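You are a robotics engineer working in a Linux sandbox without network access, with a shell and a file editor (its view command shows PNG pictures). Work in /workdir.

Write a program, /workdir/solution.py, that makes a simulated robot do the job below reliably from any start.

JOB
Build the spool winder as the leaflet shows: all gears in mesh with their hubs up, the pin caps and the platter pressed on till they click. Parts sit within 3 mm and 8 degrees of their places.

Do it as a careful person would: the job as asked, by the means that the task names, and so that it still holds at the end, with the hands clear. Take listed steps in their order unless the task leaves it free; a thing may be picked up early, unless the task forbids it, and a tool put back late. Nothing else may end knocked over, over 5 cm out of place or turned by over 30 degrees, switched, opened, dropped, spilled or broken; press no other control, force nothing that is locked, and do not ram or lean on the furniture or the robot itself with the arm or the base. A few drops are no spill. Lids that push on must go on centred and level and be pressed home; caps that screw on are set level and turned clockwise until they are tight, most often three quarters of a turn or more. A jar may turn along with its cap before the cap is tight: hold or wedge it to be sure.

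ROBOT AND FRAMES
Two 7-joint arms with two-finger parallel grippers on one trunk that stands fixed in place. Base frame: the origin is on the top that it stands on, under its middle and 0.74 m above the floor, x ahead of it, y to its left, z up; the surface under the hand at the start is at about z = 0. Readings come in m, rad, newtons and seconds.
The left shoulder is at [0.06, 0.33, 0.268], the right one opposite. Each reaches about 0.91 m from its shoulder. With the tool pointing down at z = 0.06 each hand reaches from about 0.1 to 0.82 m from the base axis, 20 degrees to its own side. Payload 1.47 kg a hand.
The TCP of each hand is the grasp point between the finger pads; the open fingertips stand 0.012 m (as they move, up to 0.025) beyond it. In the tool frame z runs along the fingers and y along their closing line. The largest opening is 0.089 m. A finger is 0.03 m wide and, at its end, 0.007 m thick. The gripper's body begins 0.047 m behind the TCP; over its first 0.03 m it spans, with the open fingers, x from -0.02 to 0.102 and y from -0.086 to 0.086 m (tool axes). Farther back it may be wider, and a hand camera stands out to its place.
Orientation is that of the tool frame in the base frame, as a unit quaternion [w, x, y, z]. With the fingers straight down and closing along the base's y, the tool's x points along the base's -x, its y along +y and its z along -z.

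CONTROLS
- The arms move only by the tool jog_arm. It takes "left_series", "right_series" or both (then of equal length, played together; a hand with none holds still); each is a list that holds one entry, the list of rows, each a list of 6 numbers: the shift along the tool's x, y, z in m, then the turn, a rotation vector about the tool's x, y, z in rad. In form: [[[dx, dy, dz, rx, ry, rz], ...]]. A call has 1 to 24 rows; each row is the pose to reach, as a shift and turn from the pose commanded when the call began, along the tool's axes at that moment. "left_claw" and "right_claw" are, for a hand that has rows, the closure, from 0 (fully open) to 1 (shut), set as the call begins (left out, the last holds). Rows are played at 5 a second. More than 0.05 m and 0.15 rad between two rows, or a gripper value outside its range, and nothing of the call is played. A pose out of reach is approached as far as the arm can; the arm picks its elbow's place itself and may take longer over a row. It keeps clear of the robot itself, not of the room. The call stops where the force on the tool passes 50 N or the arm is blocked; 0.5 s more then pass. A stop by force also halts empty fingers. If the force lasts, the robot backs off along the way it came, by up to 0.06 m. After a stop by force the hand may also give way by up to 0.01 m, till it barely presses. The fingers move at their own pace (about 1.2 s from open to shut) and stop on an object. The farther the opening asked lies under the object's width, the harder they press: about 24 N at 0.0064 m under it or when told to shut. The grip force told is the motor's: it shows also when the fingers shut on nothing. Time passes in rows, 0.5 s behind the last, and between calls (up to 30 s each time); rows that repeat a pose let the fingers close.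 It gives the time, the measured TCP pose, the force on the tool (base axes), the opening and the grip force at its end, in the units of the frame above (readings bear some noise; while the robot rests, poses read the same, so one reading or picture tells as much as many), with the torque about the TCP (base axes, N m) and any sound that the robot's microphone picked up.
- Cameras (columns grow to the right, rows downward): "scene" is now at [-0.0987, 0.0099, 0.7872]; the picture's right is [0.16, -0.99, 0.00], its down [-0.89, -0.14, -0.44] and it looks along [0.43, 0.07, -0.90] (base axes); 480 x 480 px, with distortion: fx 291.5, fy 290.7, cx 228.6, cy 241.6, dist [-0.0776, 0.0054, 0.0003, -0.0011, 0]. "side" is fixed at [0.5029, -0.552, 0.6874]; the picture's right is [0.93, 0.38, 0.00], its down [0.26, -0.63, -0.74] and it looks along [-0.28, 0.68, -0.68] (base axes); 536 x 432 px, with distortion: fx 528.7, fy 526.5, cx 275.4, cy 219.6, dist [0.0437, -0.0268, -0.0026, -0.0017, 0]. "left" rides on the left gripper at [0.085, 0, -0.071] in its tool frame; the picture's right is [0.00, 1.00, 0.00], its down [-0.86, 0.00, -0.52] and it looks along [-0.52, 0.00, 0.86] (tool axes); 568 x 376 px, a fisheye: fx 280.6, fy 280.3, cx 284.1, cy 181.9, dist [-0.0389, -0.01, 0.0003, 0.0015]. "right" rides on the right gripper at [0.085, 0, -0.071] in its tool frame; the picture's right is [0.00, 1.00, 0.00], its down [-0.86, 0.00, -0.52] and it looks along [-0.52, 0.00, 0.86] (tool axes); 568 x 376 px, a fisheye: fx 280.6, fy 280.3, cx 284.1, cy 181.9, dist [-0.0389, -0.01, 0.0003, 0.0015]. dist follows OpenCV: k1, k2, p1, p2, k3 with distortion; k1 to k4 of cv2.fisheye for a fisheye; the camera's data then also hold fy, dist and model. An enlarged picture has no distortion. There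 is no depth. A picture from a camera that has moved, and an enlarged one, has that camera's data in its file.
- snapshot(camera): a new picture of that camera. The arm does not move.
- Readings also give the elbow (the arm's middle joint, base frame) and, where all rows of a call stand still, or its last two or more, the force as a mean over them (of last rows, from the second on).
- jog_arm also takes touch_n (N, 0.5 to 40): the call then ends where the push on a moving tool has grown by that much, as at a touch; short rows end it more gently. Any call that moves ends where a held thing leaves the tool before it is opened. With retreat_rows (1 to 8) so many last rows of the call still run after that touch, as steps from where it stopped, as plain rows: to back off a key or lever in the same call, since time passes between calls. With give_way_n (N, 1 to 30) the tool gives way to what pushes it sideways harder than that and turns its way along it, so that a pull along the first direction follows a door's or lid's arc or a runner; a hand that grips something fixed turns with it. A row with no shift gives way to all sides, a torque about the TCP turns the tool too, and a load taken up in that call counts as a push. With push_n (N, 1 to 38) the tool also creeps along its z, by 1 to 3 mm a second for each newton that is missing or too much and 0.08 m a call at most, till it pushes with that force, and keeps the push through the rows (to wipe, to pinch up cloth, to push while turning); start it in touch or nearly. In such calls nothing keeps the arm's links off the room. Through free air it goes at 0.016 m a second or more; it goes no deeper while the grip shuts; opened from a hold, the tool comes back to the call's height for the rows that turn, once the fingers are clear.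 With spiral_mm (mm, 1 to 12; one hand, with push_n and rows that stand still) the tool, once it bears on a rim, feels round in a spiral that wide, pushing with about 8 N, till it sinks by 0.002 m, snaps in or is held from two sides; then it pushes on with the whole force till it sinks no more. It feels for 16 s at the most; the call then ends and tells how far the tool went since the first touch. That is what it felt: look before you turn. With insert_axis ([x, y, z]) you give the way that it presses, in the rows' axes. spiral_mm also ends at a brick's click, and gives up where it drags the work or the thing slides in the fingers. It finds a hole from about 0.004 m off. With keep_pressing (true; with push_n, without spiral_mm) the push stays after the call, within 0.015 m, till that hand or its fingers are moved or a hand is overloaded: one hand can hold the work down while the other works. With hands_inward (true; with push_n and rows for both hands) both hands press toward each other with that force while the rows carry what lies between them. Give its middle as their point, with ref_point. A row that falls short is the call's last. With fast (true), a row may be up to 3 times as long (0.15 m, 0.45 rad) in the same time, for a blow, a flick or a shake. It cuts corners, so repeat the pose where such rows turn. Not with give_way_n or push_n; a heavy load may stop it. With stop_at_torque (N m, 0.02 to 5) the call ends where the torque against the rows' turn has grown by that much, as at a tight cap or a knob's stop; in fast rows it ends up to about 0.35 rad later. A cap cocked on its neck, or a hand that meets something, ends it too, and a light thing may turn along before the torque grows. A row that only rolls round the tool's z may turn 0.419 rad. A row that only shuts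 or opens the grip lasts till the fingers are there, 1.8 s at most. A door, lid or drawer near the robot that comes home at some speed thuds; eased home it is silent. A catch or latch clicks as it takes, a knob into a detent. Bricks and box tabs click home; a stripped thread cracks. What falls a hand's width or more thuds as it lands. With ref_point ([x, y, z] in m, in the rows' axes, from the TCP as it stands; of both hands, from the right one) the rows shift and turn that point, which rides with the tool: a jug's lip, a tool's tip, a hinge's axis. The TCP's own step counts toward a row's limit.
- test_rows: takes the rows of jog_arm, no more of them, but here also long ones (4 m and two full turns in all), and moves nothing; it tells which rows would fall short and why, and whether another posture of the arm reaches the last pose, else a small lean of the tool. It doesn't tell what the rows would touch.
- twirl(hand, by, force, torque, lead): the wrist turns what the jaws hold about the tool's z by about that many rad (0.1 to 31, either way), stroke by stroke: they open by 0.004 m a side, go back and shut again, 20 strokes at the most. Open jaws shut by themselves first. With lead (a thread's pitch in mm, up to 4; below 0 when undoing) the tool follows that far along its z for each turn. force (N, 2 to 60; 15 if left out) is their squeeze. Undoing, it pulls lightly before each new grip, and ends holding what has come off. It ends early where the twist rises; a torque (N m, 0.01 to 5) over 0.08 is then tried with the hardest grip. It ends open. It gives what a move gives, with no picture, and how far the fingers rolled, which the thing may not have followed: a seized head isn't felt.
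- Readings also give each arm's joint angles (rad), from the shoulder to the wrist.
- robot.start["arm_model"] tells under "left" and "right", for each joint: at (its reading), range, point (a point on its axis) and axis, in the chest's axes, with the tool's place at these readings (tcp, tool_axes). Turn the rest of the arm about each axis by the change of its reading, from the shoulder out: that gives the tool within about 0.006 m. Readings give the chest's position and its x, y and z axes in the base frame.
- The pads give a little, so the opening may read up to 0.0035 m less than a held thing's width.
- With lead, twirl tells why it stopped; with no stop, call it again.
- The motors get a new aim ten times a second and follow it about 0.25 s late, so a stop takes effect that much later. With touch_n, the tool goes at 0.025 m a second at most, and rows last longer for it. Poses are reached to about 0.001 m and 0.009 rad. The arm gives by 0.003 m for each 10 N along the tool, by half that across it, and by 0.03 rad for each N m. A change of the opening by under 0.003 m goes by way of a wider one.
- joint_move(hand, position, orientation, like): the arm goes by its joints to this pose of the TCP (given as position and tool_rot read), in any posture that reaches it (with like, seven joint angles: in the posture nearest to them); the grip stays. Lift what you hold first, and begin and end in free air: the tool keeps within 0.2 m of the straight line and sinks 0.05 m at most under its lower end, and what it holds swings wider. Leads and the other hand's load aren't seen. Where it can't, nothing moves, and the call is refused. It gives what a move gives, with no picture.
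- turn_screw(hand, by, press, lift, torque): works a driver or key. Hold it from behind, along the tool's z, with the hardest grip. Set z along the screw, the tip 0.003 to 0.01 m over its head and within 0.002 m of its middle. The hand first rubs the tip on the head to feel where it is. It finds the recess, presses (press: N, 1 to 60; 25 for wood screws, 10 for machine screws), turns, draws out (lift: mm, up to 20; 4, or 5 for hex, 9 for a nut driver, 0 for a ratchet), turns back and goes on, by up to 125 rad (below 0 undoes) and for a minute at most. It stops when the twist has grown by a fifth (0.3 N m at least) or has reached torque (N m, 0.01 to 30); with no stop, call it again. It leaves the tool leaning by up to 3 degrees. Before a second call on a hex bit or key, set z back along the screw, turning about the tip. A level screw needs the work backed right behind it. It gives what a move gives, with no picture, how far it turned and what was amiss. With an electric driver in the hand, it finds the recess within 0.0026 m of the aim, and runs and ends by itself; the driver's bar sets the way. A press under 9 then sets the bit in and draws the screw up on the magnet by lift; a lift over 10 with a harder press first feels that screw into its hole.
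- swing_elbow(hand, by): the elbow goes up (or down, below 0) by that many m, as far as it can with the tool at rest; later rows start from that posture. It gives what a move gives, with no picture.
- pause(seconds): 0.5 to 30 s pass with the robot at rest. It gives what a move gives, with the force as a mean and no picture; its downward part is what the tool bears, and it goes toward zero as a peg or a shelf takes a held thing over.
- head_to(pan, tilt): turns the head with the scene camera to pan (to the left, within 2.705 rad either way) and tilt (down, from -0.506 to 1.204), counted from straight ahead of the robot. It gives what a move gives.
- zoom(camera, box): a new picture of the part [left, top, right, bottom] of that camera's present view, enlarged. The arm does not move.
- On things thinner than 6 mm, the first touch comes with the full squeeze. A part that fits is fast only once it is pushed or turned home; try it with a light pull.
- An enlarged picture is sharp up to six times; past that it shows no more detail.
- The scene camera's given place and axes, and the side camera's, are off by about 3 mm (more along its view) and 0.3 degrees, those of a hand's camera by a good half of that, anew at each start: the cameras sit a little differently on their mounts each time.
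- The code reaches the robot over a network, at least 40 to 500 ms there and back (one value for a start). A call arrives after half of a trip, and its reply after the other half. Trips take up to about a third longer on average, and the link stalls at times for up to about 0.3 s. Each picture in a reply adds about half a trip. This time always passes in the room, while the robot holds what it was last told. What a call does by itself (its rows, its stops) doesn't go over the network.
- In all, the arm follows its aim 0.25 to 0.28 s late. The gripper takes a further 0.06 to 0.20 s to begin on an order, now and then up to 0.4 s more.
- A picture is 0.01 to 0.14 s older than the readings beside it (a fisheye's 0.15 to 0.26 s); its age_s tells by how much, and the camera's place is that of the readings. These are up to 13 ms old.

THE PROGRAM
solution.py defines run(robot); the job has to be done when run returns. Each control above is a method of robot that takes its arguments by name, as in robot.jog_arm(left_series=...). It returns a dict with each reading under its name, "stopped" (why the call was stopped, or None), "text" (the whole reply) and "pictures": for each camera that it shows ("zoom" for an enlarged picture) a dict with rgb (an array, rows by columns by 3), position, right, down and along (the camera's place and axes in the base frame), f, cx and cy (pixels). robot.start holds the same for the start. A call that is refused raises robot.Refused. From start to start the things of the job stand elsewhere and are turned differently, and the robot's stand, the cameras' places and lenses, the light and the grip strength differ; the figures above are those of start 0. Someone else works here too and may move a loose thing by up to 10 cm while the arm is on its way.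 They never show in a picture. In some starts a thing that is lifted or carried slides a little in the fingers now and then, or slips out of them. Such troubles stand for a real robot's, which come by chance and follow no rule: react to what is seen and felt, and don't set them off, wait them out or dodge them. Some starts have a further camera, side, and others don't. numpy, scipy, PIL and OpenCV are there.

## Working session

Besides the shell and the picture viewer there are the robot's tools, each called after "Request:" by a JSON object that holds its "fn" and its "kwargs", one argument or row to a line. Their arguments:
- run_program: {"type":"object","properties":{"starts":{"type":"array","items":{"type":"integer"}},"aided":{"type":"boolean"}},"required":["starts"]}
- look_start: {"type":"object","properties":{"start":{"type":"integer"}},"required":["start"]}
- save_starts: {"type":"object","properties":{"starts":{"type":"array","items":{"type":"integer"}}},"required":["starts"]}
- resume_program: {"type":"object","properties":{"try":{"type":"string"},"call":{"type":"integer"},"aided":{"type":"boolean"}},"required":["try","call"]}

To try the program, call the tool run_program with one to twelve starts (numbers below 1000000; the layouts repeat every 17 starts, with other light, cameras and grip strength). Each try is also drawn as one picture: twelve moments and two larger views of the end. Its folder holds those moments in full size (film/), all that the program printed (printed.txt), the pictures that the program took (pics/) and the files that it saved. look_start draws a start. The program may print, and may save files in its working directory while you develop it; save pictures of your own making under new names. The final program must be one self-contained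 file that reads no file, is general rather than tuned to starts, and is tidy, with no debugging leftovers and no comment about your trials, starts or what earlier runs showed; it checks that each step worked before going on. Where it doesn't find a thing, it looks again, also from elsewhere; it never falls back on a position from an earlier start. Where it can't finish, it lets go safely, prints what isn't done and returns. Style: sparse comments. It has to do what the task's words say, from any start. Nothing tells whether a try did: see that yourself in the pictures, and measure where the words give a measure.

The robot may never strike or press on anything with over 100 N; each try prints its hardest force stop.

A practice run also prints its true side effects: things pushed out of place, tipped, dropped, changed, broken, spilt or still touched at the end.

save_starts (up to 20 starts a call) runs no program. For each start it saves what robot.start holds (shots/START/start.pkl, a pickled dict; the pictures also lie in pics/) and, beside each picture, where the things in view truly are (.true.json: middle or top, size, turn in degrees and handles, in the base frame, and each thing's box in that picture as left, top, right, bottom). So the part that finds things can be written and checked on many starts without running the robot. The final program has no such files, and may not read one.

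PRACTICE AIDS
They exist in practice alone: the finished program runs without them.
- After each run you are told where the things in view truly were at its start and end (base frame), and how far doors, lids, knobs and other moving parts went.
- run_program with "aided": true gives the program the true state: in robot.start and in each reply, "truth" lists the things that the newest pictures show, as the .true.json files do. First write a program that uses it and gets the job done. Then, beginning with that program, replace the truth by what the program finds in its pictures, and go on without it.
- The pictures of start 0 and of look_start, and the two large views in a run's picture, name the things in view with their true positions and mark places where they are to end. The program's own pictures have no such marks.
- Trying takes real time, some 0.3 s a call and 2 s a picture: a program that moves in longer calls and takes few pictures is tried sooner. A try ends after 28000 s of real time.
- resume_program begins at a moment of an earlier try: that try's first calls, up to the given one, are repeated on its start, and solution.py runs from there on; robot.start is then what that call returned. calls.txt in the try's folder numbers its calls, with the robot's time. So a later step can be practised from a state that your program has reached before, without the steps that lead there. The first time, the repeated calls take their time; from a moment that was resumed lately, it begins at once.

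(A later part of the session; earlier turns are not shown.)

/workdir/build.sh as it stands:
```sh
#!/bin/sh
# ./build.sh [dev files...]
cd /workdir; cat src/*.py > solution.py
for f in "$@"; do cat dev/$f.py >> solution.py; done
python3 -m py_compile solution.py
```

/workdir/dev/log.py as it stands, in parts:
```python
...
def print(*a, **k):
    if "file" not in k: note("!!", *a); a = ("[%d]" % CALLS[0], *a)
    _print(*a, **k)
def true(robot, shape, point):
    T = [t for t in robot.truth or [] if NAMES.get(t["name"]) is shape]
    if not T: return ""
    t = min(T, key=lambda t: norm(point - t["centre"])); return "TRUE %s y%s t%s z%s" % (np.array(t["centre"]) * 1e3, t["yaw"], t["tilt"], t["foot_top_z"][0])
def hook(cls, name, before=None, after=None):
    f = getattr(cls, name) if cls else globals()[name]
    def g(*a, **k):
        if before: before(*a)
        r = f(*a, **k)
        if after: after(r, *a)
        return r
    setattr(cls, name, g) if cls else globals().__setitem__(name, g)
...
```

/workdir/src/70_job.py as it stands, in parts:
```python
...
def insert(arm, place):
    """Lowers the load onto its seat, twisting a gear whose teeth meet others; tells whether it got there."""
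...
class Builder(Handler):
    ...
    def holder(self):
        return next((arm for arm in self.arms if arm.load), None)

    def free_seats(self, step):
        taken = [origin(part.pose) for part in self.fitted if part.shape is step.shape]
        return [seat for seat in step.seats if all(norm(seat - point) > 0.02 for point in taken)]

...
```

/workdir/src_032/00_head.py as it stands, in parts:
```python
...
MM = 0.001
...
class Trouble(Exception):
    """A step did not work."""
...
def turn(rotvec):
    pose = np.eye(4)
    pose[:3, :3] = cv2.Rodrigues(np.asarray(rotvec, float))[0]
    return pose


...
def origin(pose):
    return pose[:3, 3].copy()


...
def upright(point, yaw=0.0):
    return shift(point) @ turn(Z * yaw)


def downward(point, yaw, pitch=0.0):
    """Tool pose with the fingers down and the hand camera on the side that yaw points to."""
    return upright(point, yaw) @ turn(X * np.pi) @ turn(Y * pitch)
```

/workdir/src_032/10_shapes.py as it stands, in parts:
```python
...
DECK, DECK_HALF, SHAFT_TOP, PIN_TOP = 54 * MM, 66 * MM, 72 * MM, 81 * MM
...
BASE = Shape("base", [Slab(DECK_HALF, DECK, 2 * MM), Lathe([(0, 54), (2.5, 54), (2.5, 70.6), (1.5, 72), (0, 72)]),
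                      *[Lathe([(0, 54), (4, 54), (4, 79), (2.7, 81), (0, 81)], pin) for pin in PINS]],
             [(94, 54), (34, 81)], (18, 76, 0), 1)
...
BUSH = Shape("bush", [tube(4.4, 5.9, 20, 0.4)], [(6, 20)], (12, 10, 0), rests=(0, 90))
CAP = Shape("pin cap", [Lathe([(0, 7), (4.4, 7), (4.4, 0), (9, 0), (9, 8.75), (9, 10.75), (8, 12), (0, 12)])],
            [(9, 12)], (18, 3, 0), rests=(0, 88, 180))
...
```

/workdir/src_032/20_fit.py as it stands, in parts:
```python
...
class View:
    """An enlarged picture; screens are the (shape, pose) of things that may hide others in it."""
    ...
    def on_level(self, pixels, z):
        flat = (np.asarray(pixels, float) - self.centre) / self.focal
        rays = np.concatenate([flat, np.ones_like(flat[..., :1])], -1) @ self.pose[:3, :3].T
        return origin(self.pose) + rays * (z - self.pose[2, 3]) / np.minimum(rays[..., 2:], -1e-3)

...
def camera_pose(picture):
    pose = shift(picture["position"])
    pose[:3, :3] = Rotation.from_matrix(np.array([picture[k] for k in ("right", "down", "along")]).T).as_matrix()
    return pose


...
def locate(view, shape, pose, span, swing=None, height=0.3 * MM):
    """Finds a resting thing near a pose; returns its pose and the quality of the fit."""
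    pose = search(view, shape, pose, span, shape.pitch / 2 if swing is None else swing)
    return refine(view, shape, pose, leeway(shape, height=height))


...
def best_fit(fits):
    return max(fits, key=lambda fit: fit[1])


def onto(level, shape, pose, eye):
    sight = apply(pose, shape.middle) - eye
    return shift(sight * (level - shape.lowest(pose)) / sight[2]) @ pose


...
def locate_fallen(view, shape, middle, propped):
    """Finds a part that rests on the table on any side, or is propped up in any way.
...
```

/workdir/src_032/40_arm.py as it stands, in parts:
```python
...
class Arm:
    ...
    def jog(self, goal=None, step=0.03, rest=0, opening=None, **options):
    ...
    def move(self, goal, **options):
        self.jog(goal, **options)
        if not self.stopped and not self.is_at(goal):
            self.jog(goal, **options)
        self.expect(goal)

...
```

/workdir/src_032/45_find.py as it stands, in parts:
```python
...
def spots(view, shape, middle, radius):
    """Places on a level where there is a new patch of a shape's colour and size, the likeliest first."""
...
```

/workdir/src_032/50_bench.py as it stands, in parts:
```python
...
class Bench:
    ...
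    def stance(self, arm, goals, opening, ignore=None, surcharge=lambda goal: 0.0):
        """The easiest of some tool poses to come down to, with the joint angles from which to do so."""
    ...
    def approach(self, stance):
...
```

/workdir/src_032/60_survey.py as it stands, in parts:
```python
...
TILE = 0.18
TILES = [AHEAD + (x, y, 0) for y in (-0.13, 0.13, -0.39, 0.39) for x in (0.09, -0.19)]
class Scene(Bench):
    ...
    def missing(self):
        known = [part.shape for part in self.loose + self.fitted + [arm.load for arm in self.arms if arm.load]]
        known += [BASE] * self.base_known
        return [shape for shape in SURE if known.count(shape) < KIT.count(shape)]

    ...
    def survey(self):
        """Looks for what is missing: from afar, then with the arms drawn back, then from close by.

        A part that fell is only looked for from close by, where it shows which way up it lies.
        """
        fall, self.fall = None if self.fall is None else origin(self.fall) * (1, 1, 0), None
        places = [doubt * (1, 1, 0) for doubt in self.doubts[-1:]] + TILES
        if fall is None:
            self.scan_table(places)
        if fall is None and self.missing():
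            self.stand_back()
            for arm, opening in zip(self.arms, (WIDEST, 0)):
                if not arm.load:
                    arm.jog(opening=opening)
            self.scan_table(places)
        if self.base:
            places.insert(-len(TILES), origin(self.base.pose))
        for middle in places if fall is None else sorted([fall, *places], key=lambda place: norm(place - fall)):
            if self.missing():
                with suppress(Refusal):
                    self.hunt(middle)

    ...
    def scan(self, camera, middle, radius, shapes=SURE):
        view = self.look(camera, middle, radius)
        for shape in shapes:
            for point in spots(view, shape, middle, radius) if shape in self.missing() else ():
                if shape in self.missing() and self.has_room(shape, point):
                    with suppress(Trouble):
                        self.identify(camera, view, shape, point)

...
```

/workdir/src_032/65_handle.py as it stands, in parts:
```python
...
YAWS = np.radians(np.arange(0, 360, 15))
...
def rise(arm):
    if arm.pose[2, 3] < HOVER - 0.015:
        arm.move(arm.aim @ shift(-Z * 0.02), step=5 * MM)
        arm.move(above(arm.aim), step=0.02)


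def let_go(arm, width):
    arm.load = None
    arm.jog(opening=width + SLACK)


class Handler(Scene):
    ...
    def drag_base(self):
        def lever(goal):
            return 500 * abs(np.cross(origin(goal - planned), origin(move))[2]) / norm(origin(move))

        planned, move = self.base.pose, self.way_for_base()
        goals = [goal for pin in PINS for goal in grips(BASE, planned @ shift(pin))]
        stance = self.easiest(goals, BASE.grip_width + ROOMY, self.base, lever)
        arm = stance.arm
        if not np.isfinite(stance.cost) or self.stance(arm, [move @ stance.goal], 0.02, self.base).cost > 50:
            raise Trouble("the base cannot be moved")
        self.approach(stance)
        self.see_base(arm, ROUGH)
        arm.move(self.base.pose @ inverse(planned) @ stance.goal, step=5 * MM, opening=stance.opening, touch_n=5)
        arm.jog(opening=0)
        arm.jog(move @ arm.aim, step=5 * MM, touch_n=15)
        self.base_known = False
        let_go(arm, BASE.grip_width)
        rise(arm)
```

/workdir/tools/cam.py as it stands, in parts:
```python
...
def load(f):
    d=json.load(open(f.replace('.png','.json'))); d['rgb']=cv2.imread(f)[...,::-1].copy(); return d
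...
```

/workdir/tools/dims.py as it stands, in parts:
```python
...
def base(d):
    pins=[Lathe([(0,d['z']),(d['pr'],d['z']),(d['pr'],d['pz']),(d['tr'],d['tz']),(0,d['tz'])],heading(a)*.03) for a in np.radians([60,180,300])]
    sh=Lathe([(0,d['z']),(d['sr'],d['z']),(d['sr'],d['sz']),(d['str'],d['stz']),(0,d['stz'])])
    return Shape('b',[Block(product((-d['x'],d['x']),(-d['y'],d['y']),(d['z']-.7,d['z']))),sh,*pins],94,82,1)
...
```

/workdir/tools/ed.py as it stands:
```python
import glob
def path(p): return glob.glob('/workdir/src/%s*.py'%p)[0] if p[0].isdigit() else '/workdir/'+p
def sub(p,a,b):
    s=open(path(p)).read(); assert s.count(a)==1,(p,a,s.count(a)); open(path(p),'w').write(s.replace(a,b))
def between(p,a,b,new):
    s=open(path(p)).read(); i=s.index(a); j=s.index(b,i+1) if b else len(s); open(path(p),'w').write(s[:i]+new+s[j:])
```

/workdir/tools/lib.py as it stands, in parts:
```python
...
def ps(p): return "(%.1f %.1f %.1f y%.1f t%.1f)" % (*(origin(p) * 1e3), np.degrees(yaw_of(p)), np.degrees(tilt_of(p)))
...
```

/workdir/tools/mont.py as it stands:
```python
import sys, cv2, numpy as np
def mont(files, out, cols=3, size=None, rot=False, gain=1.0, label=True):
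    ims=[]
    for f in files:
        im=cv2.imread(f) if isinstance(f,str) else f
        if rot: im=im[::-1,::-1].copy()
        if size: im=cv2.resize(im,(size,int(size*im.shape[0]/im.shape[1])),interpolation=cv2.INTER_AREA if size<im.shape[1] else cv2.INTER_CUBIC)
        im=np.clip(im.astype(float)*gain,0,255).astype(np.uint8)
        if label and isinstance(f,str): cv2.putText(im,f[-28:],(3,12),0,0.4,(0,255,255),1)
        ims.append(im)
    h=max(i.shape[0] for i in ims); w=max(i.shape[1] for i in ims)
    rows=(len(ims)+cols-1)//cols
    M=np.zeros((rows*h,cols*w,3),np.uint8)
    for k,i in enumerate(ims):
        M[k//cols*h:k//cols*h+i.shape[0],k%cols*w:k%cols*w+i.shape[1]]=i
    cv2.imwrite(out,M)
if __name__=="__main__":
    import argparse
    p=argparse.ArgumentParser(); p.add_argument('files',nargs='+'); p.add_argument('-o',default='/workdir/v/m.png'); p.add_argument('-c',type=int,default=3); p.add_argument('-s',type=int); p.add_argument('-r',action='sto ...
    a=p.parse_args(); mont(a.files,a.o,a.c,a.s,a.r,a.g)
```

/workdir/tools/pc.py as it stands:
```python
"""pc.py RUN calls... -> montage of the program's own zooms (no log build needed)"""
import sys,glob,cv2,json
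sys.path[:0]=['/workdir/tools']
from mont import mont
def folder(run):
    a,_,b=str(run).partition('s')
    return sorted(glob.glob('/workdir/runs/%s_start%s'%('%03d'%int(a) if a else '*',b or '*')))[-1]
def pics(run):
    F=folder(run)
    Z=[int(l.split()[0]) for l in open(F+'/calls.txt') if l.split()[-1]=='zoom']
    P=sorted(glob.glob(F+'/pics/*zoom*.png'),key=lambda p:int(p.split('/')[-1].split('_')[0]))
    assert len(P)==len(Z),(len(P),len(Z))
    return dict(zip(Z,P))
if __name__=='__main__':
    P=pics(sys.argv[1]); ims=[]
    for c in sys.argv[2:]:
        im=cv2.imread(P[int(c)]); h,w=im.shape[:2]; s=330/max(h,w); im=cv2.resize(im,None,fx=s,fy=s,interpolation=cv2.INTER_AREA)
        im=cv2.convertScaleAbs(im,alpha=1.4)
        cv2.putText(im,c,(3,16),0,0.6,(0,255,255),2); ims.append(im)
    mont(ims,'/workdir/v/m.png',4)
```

View /workdir/v/m.png

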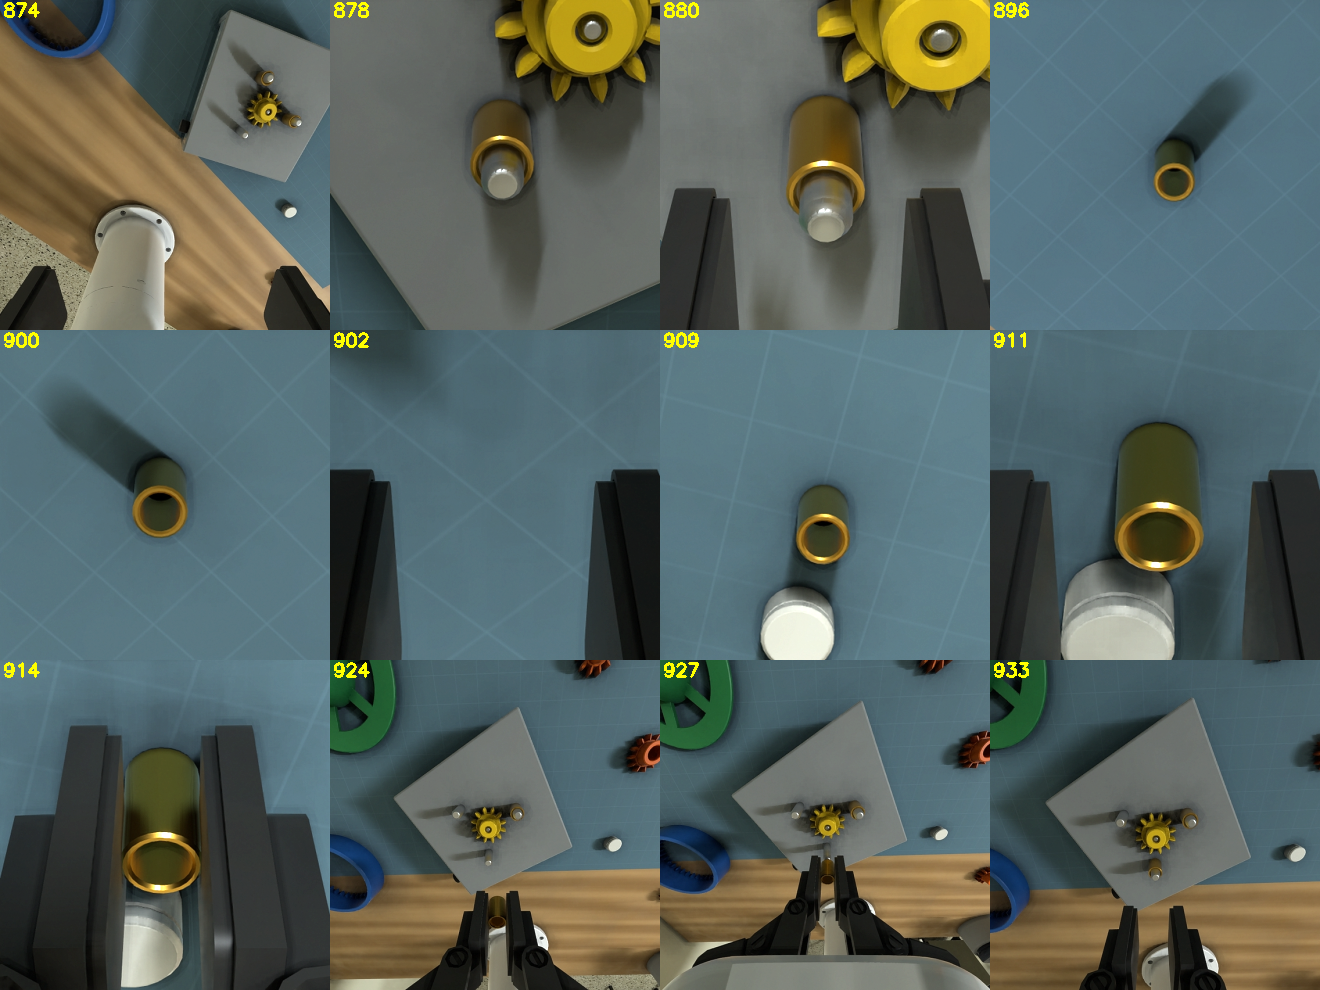

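```bash
cd /workdir && cat > tools/seq.py <<'E'
import sys
sys.path[:0]=['/workdir/tools']
from pc import folder
import re
for r in sys.argv[1:]:
    L=[l.split() for l in open(folder(r)+'/calls.txt')]
    out=[];prev=None
    for l in L:
        n,t,k=l[0],l[1],l[3]
        c={'joint_move':'J','jog_arm':'g','zoom':'z'}.get(k,k)
        if c!=prev and c=='J': out.append(' %s:'%n)
        out.append(c); prev=c
    print(r,re.sub(r'z{6,}',lambda m:'z*%d '%len(m[0]),''.join(out)))
E
python3 tools/seq.py 33s167 33s172 33s176
```

```text
33s167  1:JJz*55  58:JJzgzggzg 67:Jggggg 73:JJzgzggzg 82:Jzzgzzgggggz 94:Jzgzggzg 102:Jzzgzzgggggz 114:Jzgzggzg 122:Jzzgzzgggggz 134:Jzgzggzg 142:Jzzgzzgggggz 154:Jzgzggzg 162:Jzzgzzggggzzgggggz 180:JJzgzggzg 189:Jzzgzzgggggz 201:Jzgzggzg 209:Jzzgzzgggggz 221:Jzgzggzg 229:Jzzgzzggggggggz 244:JJzgzggzg 253:Jzzgzzggggggggz 268:Jzgzggzg 276:Jzzgzzgggggggggggggggz*32  329:Jggz*34  366:JJJJJzzz 374:Jzz 377:JJzgzggzg 386:JJJzzgzzgggggz 400:JJJzgzggzg 410:Jzzgzzgggggz 422:Jzz 425:J
33s172  1:JJz*31  34:JJzgzggzg 43:Jzzgzzgggggz 55:Jzgzggzg 63:Jzzgzzgggggz 75:Jzgzggz*49  130:Jzgzggzg 138:Jzzgzzgggggz 150:Jzgzggzg 158:Jggggg 164:Jzgzggzg 172:Jzzgzzgggggz 184:Jzgzggzg 192:Jzzgzzgggggz 204:Jzgzggzg 212:Jzzgzzgggggz 224:JJzgzggzg 233:JJzzgzzgggggz 246:Jzgzggzg 254:Jzzgzzggggggggz 269:Jzgzggzg 277:Jzzgzzggggggggz 292:Jzgzggzg 300:Jzzgzzggggggggz 315:JJJzgzggzg 325:JJzzgzzggggzzgggggggggggggggggzzgggggggggggggggggzzgggggggggggggggggg 394:Jzzgzzgggggz 406:JJzgzggzg 415:JJzzgzzgggggz 428:JJzz 432:JJ
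33s176  1:JJz*20  23:JJzgzggzg 32:Jzzgzzgggggz 44:JJzgzggzg 53:Jzzgzzgggggz 65:Jzgzggzg 73:Jzzgzzgggggz 85:JJJJzgzggzg 96:Jggg 100:Jzz 103:JJJzgzggggg 114:JJJJzgzggggg 126:JJzgzggg 134:JJJzgzgggg 144:JJggggg 151:Jzz 154:JJzgzgggg 163:JJggggg 170:JJzz 174:Jzgzggzg 182:Jzzgzzgggggz 194:JJzgzggzg 203:Jzzgzzgggggz 215:JJzgzggzg 224:Jzzgzzgggggz 236:JJJJzgzggzg 247:JJzzgzzgggggz 260:JJzgzggzg 269:Jzzgzzggggggggz 284:Jzgzggzg 292:Jzzgzzggggggggz 307:JJzgzggzg 316:Jzzgzzggggggggz 331:JJzgzggzg 340:JJzzgzzgggggz 353:Jzgzggzg 361:Jzzgzzgggggz 373:Jzz 376:J
```

```bash
cd /workdir && python3 tools/pc.py 33s172 323 327 328 330 331 336 337 355 356 374 395 399 && cp v/m.png v/m1.png && python3 tools/pc.py 33s167 274 277 278 280 281 371 372 373 375 376 378 389 && cp v/m.png v/m2.png && python3 tools/pc.py 33s176 102 106 108 118 120 128 130 139
```

```text
Traceback (most recent call last):
  File "/workdir/tools/pc.py", line 17, in <module>
    im=cv2.imread(P[int(c)]); h,w=im.shape[:2]; s=330/max(h,w); im=cv2.resize(im,None,fx=s,fy=s,interpolation=cv2.INTER_AREA)
                  ~^^^^^^^^
KeyError: 378
```

View /workdir/v/m1.png

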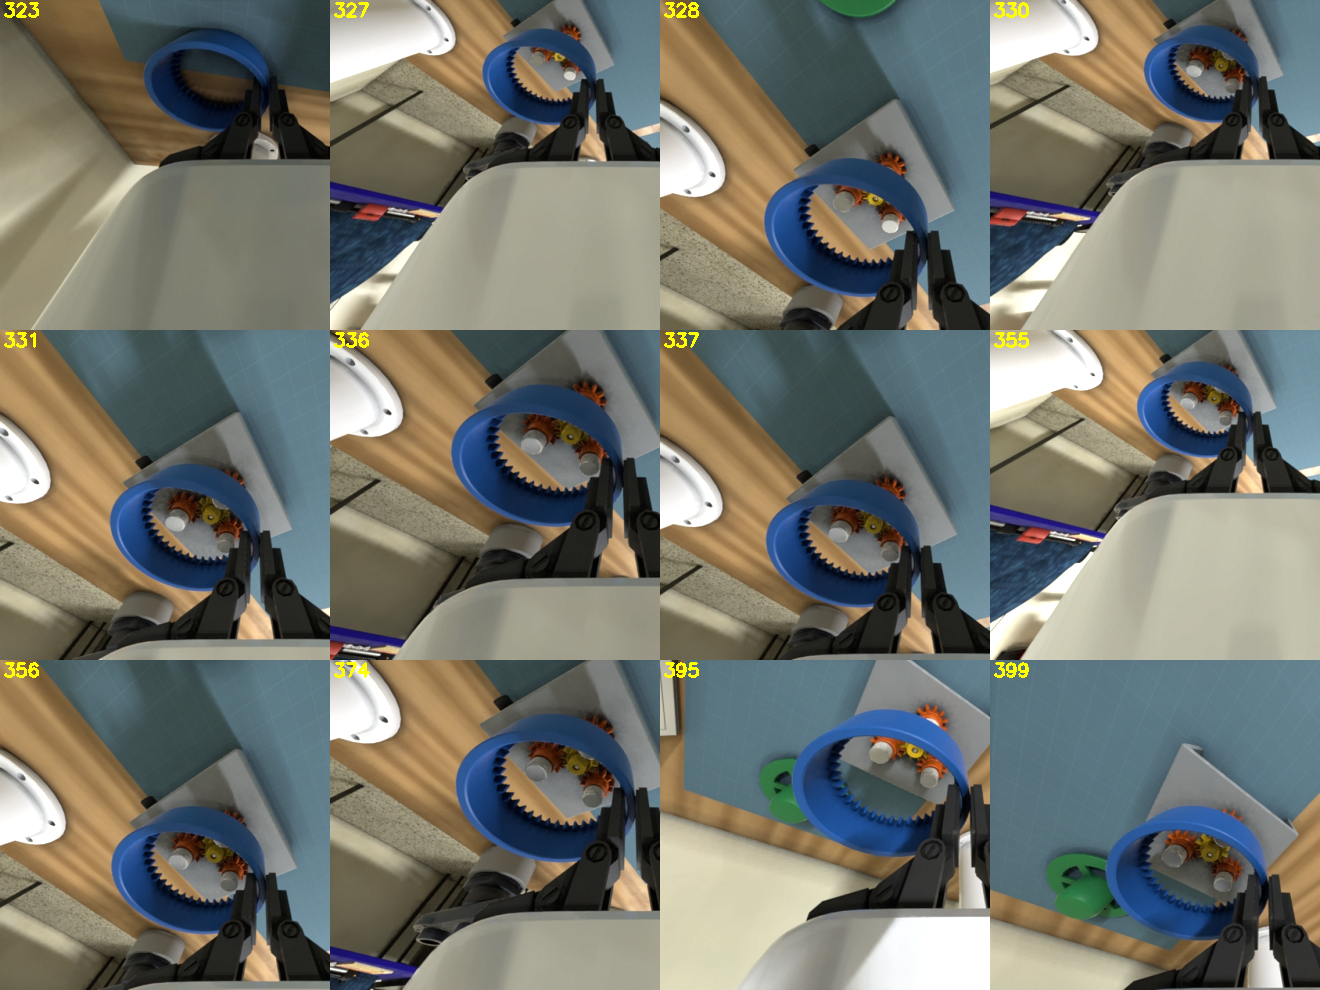

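View /workdir/v/m2.png

```text
The path /workdir/v/m2.png does not exist. Please provide a valid path.
```

View /workdir/v/m.png

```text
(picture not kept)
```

```bash
cd /workdir && python3 tools/pc.py 33s167 274 277 278 280 281 371 372 373 375 376 379 390 && cp v/m.png v/m2.png; python3 tools/pc.py 33s176 102 106 108 118 120 128 130 139
```

```text
(no output)
```

View /workdir/v/m2.png

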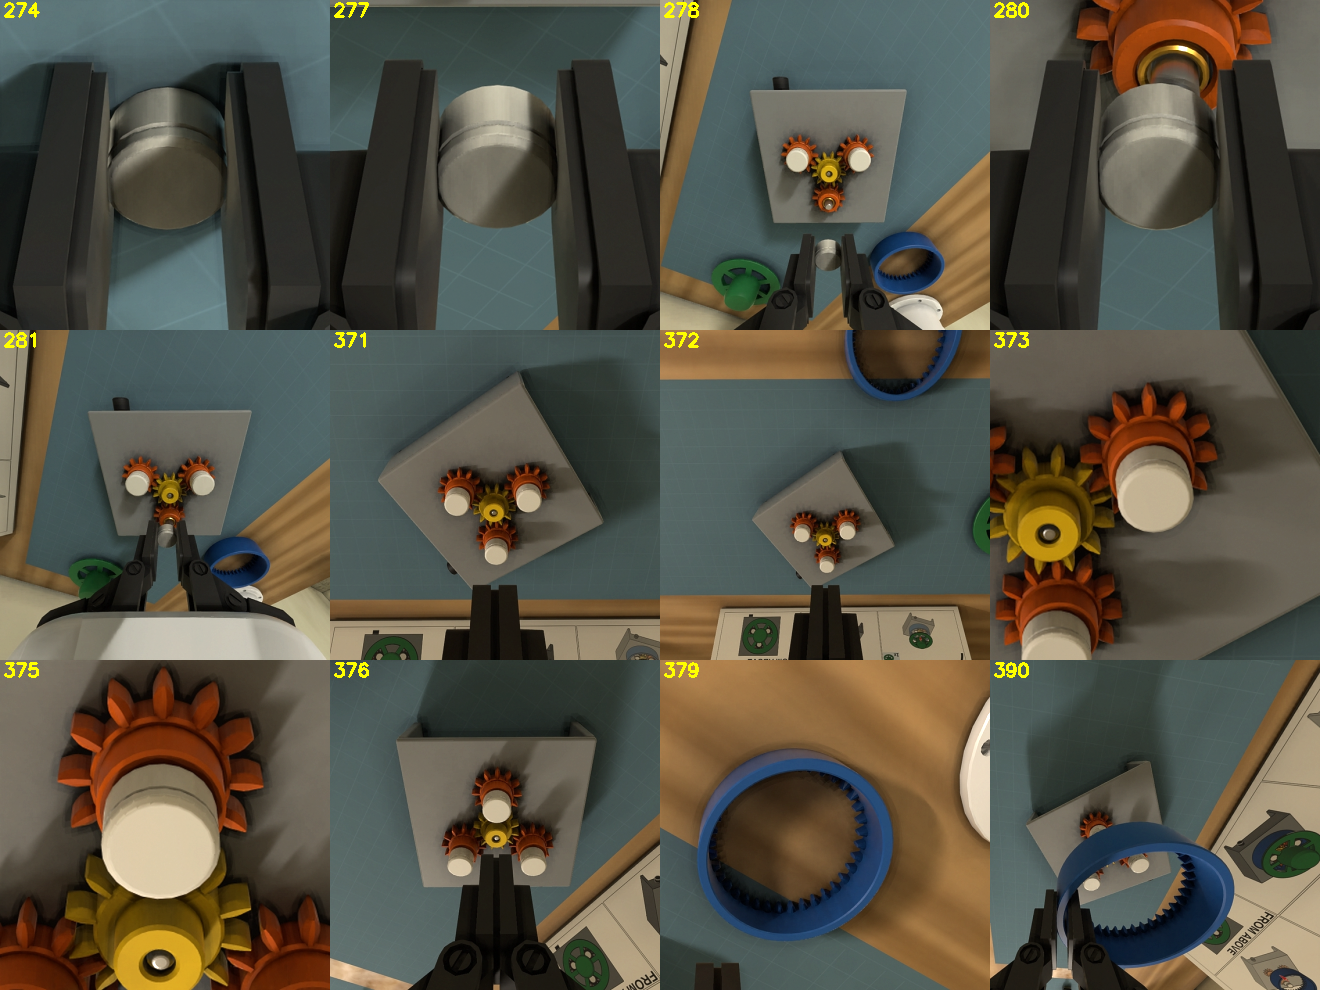

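View /workdir/v/m.png

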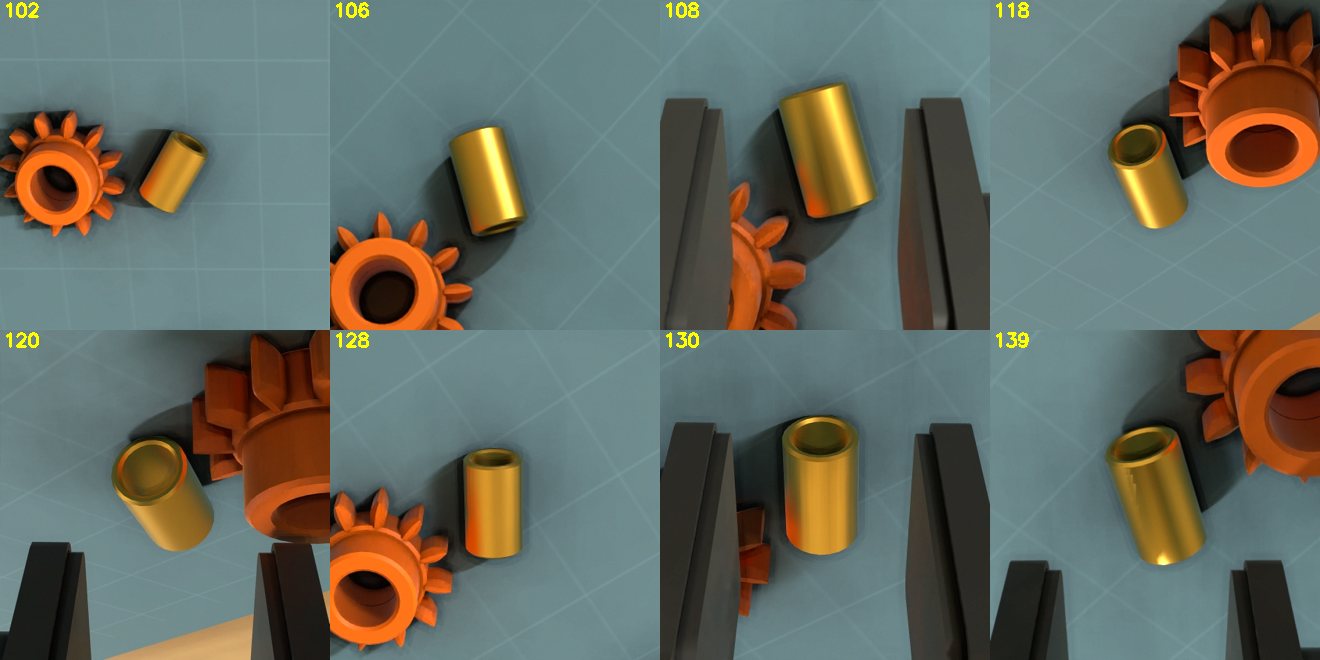

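```bash
cd /workdir/tools && python3 - <<'E'
from lib import *
import json
from pc import pics
P=pics('33s178')
def V(c,screens=()):
    j=json.load(open(P[c][:-3]+'json')); j['rgb']=cv2.imread(P[c])[...,::-1].copy()
    return View(j,camera_pose(j),screens)
def findbase(v,mid,rad):
    out=[]
    for p in spots(v,BASE,mid,rad):
        pose,q=locate(v,BASE,upright(p),.023,np.pi/4)
        pose,q=best_fit(locate(v,BASE,pose@turn(Z*k*np.pi/2),2*MM,.03) for k in range(4))
        out.append((pose,q))
    return out
for c in list(range(735,745))+[874]:
    v=V(c); print(c,origin(v.pose),round(v.focal),[(ps(p),round(q,2)) for p,q in findbase(v,np.array([.3,.3,0]),.15) if q>.25])
for c in (875,876,878):
    v=V(c); mid=v.on_level(np.array(v.rgb.shape[1::-1])/2,.01); raised=v.on_level(np.array(v.rgb.shape[1::-1])/2,DECK+.02)
    p,q=locate_fallen(v,BUSH,raised,True); print(c,origin(v.pose),mid,ps(p),q,ps(onto(DECK,BUSH,p,origin(v.pose))))
E
```

```text
Traceback (most recent call last):
  File "<stdin>", line 16, in <module>
  File "<stdin>", line 6, in V
KeyError: 735
```

```bash
cd /workdir/tools && cat > t178.py <<'E'
from lib import *
import json
from pc import pics
P=pics('33s178')
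def V(c,screens=()):
    j=json.load(open(P[c][:-3]+'json')); j['rgb']=cv2.imread(P[c])[...,::-1].copy()
    return View(j,camera_pose(j),screens)
def findbase(v,mid,rad):
    out=[]
    for p in spots(v,BASE,mid,rad):
        pose,q=locate(v,BASE,upright(p),.023,np.pi/4)
        pose,q=best_fit(locate(v,BASE,pose@turn(Z*k*np.pi/2),2*MM,.03) for k in range(4))
        out.append((pose,q))
    return out
E
python3 - <<'E'
from t178 import *
for c in list(range(736,742))+[874]:
    v=V(c); print(c,origin(v.pose),round(v.focal),[(ps(p),round(q,2)) for p,q in findbase(v,np.array([.3,.3,0]),.15) if q>.25])
for c in (875,876,878):
    v=V(c); mid=v.on_level(np.array(v.rgb.shape[1::-1])/2,.01); raised=v.on_level(np.array(v.rgb.shape[1::-1])/2,DECK+.02)
    p,q=locate_fallen(v,BUSH,raised,True); print(c,origin(v.pose),mid,ps(p),q,ps(onto(DECK,BUSH,p,origin(v.pose))))
E
```

```text
736 [-0.11  0.04  0.79] 460 [('(469.9 425.4 0.0 y125.5 t0.0)', np.float64(0.25)), ('(308.5 357.0 0.0 y118.2 t0.0)', np.float64(0.4))]
737 [-0.11  0.04  0.79] 1618 []
738 [-0.11  0.04  0.79] 1174 [('(307.8 356.3 -0.0 y118.3 t0.0)', np.float64(0.41))]
739 [-0.11  0.04  0.79] 1177 []
740 [-0.11  0.04  0.79] 1035 []
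741 [-0.11  0.04  0.79] 1298 []
874 [0.26 0.46 0.35] 444 [('(310.4 365.7 0.2 y118.0 t0.0)', np.float64(0.53))]
875 [0.26 0.46 0.35] [0.32 0.36 0.01] (302.8 394.0 105.7 y77.1 t158.6) 0.25445489520143244 (307.4 385.2 74.8 y77.1 t158.6)
876 [0.26 0.46 0.35] [0.35 0.38 0.01] (326.6 390.6 71.6 y128.6 t160.7) 0.6521975401614425 (325.9 391.5 74.9 y128.6 t160.7)
878 [0.33 0.31 0.24] [0.33 0.42 0.01] (324.4 386.8 78.5 y-76.8 t152.5) 0.3864128759832683 (324.3 388.7 74.5 y-76.8 t152.5)
```

```bash
cd /workdir && cp -r src src_033 && cat dev/drop2.py && cat tools/lg.sh && cd tools && python3 - <<'E'
from ed import *
sub('60','''        if self.base:
            places.insert(-len(TILES), origin(self.base.pose))
''','''        if self.base:  # the base comes first: once it is measured, what sits on it is not taken for a lost part
            places = [origin(self.base.pose), *places, *(tile + X * 0.2 for tile in TILES[::2])]
''')
sub('65','''        let_go(arm, BASE.grip_width)
        rise(arm)
''','''        let_go(arm, BASE.grip_width)
        rise(arm)
        self.scan(arm.camera, origin(move @ planned), TILE, [BASE])
''')
E
```

```text
# ======== dev: many injected drops of small parts, some forced rakes
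PLAN = {}
def plan(b):
    if not PLAN:
        rng = PLAN["rng"] = np.random.default_rng(int(abs(b.base.pose[0, 3]) * 1e7))
        for st in STEPS[:4]:
            for k in range(len(st.seats)):
                if rng.random() < .6: PLAN[st.shape, k + 1] = rng.choice(["base", "base", "base", "table"])
    return PLAN
def inject(b, arm, where):
    step = b.next_step(); key = step.shape, len(b.free_seats(step))
    if arm.load and arm.load.shape is step.shape and plan(b).get(key) == where:
        del PLAN[key]; load, arm.load = arm.load, None; rng = PLAN["rng"]
        arm.move(shift([*rng.uniform(-.012, .012, 2), -rng.uniform(.02, .045)]) @ arm.aim @ turn(Y * rng.uniform(-.3, .3)))
        arm.jog(opening=arm.grip + .02, rest=3)
        arm.load, arm.grip, arm.stopped = load, 0, "x"; PLAN["rake"] = rng.random() < .25
        raise Trouble("INJECTED")
hook(Builder, "line_up", lambda s, arm, *a: inject(s, arm, "base"))
hook(Builder, "mount", lambda s, arm, *a: inject(s, arm, "table"))
_any = Builder.any_grip
def any_grip(s, part):
    st = _any(s, part); note("== any_grip", part.shape.name, ps(part.pose), "%.1f w%.0f o%.0f" % (st.cost, st.width * 1e3, st.opening * 1e3), "RAKE" * bool(PLAN.get("rake")))
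    return st._replace(cost=1e3) if PLAN.pop("rake", 0) and not part.stands() and st.cost < 1e3 else st
Builder.any_grip = any_grip
#!/bin/sh
# lg.sh START FROM TO [width] [q] -> compact log of the newest try on a start (START may be RRRsNN)
case $1 in *s*) f=$(ls -d /workdir/runs/*${1%s*}_start${1#*s} | tail -1);; *) f=$(ls -d /workdir/runs/*_start$1 | tail -1);; esac
Q='s/ q \[[^]]*\]//'; [ -n "$5" ] && Q=''
awk -v a=${2:-0} -v b=${3:-9999} '$1+0>=a && $1+0<=b' $f/log.txt | sed -E "s/ +/ /g; s/(left|right)_claw/c/; s/jog_a/j/; s/ 1 \[\] / /; s/; the commanded pose is now the measured one//; s/\[ /[/g; s/ \]/]/g; s/, / /g; s/'//g; $Q" | cut -c1-${4:-200}
```

```bash
cd /workdir && cat > dev/lost.py <<'E'


# ======== dev: a bush that stays unseen for two drags; a cap left behind the mat
import copy
GHOST = copy.copy(BUSH); STATE = {"drags": 0}
def hide(s, step):
    if step.shape is BUSH and len(s.free_seats(step)) == 1 and "ghost" not in STATE and not s.holder():
        for p in s.loose:
            if p.shape is BUSH: p.shape = GHOST; STATE["ghost"] = p; print("HIDDEN", ps(p.pose))
    if STATE["drags"] >= 2 and "ghost" in STATE and STATE["ghost"].shape is GHOST:
        STATE["ghost"].shape = BUSH; print("SHOWN", len(s.loose), [m.name for m in s.missing()], sum(p.shape is BUSH for p in s.loose))
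def count(s): STATE["drags"] += 1
hook(Builder, "advance", hide)
hook(Builder, "drag_base", count, lambda r, s: print("dragged", s.base_known, ps(s.base.pose), true(SPY[0], BASE, origin(s.base.pose))))
def lose(b, arm, step):
    if step.shape is CAP and len(b.free_seats(step)) == 2 and "lost" not in STATE:
        STATE["lost"] = 1; rng = np.random.default_rng(int(abs(b.base.pose[0, 3]) * 1e7)); fall = arm.pose
        for _ in range(30):
            p = np.array([b.room.far + rng.uniform(.09, .16), b.room.right + rng.uniform(-.05, .12), .05])
            st = b.stance(arm, [downward(p, y, l) for y in YAWS[::2] for l in (-.5, 0, .5)], .04)
            if np.isfinite(st.cost): break
        b.approach(st); arm.move(st.goal); arm.load = None; arm.jog(opening=.04, rest=3); rise(arm); b.fall = fall
        raise Trouble("INJECTED at %s" % p)
hook(Builder, "mount", lose)
E
./build.sh log lost && awk 'length>120' src/*.py | wc -l
```

```text
0
```

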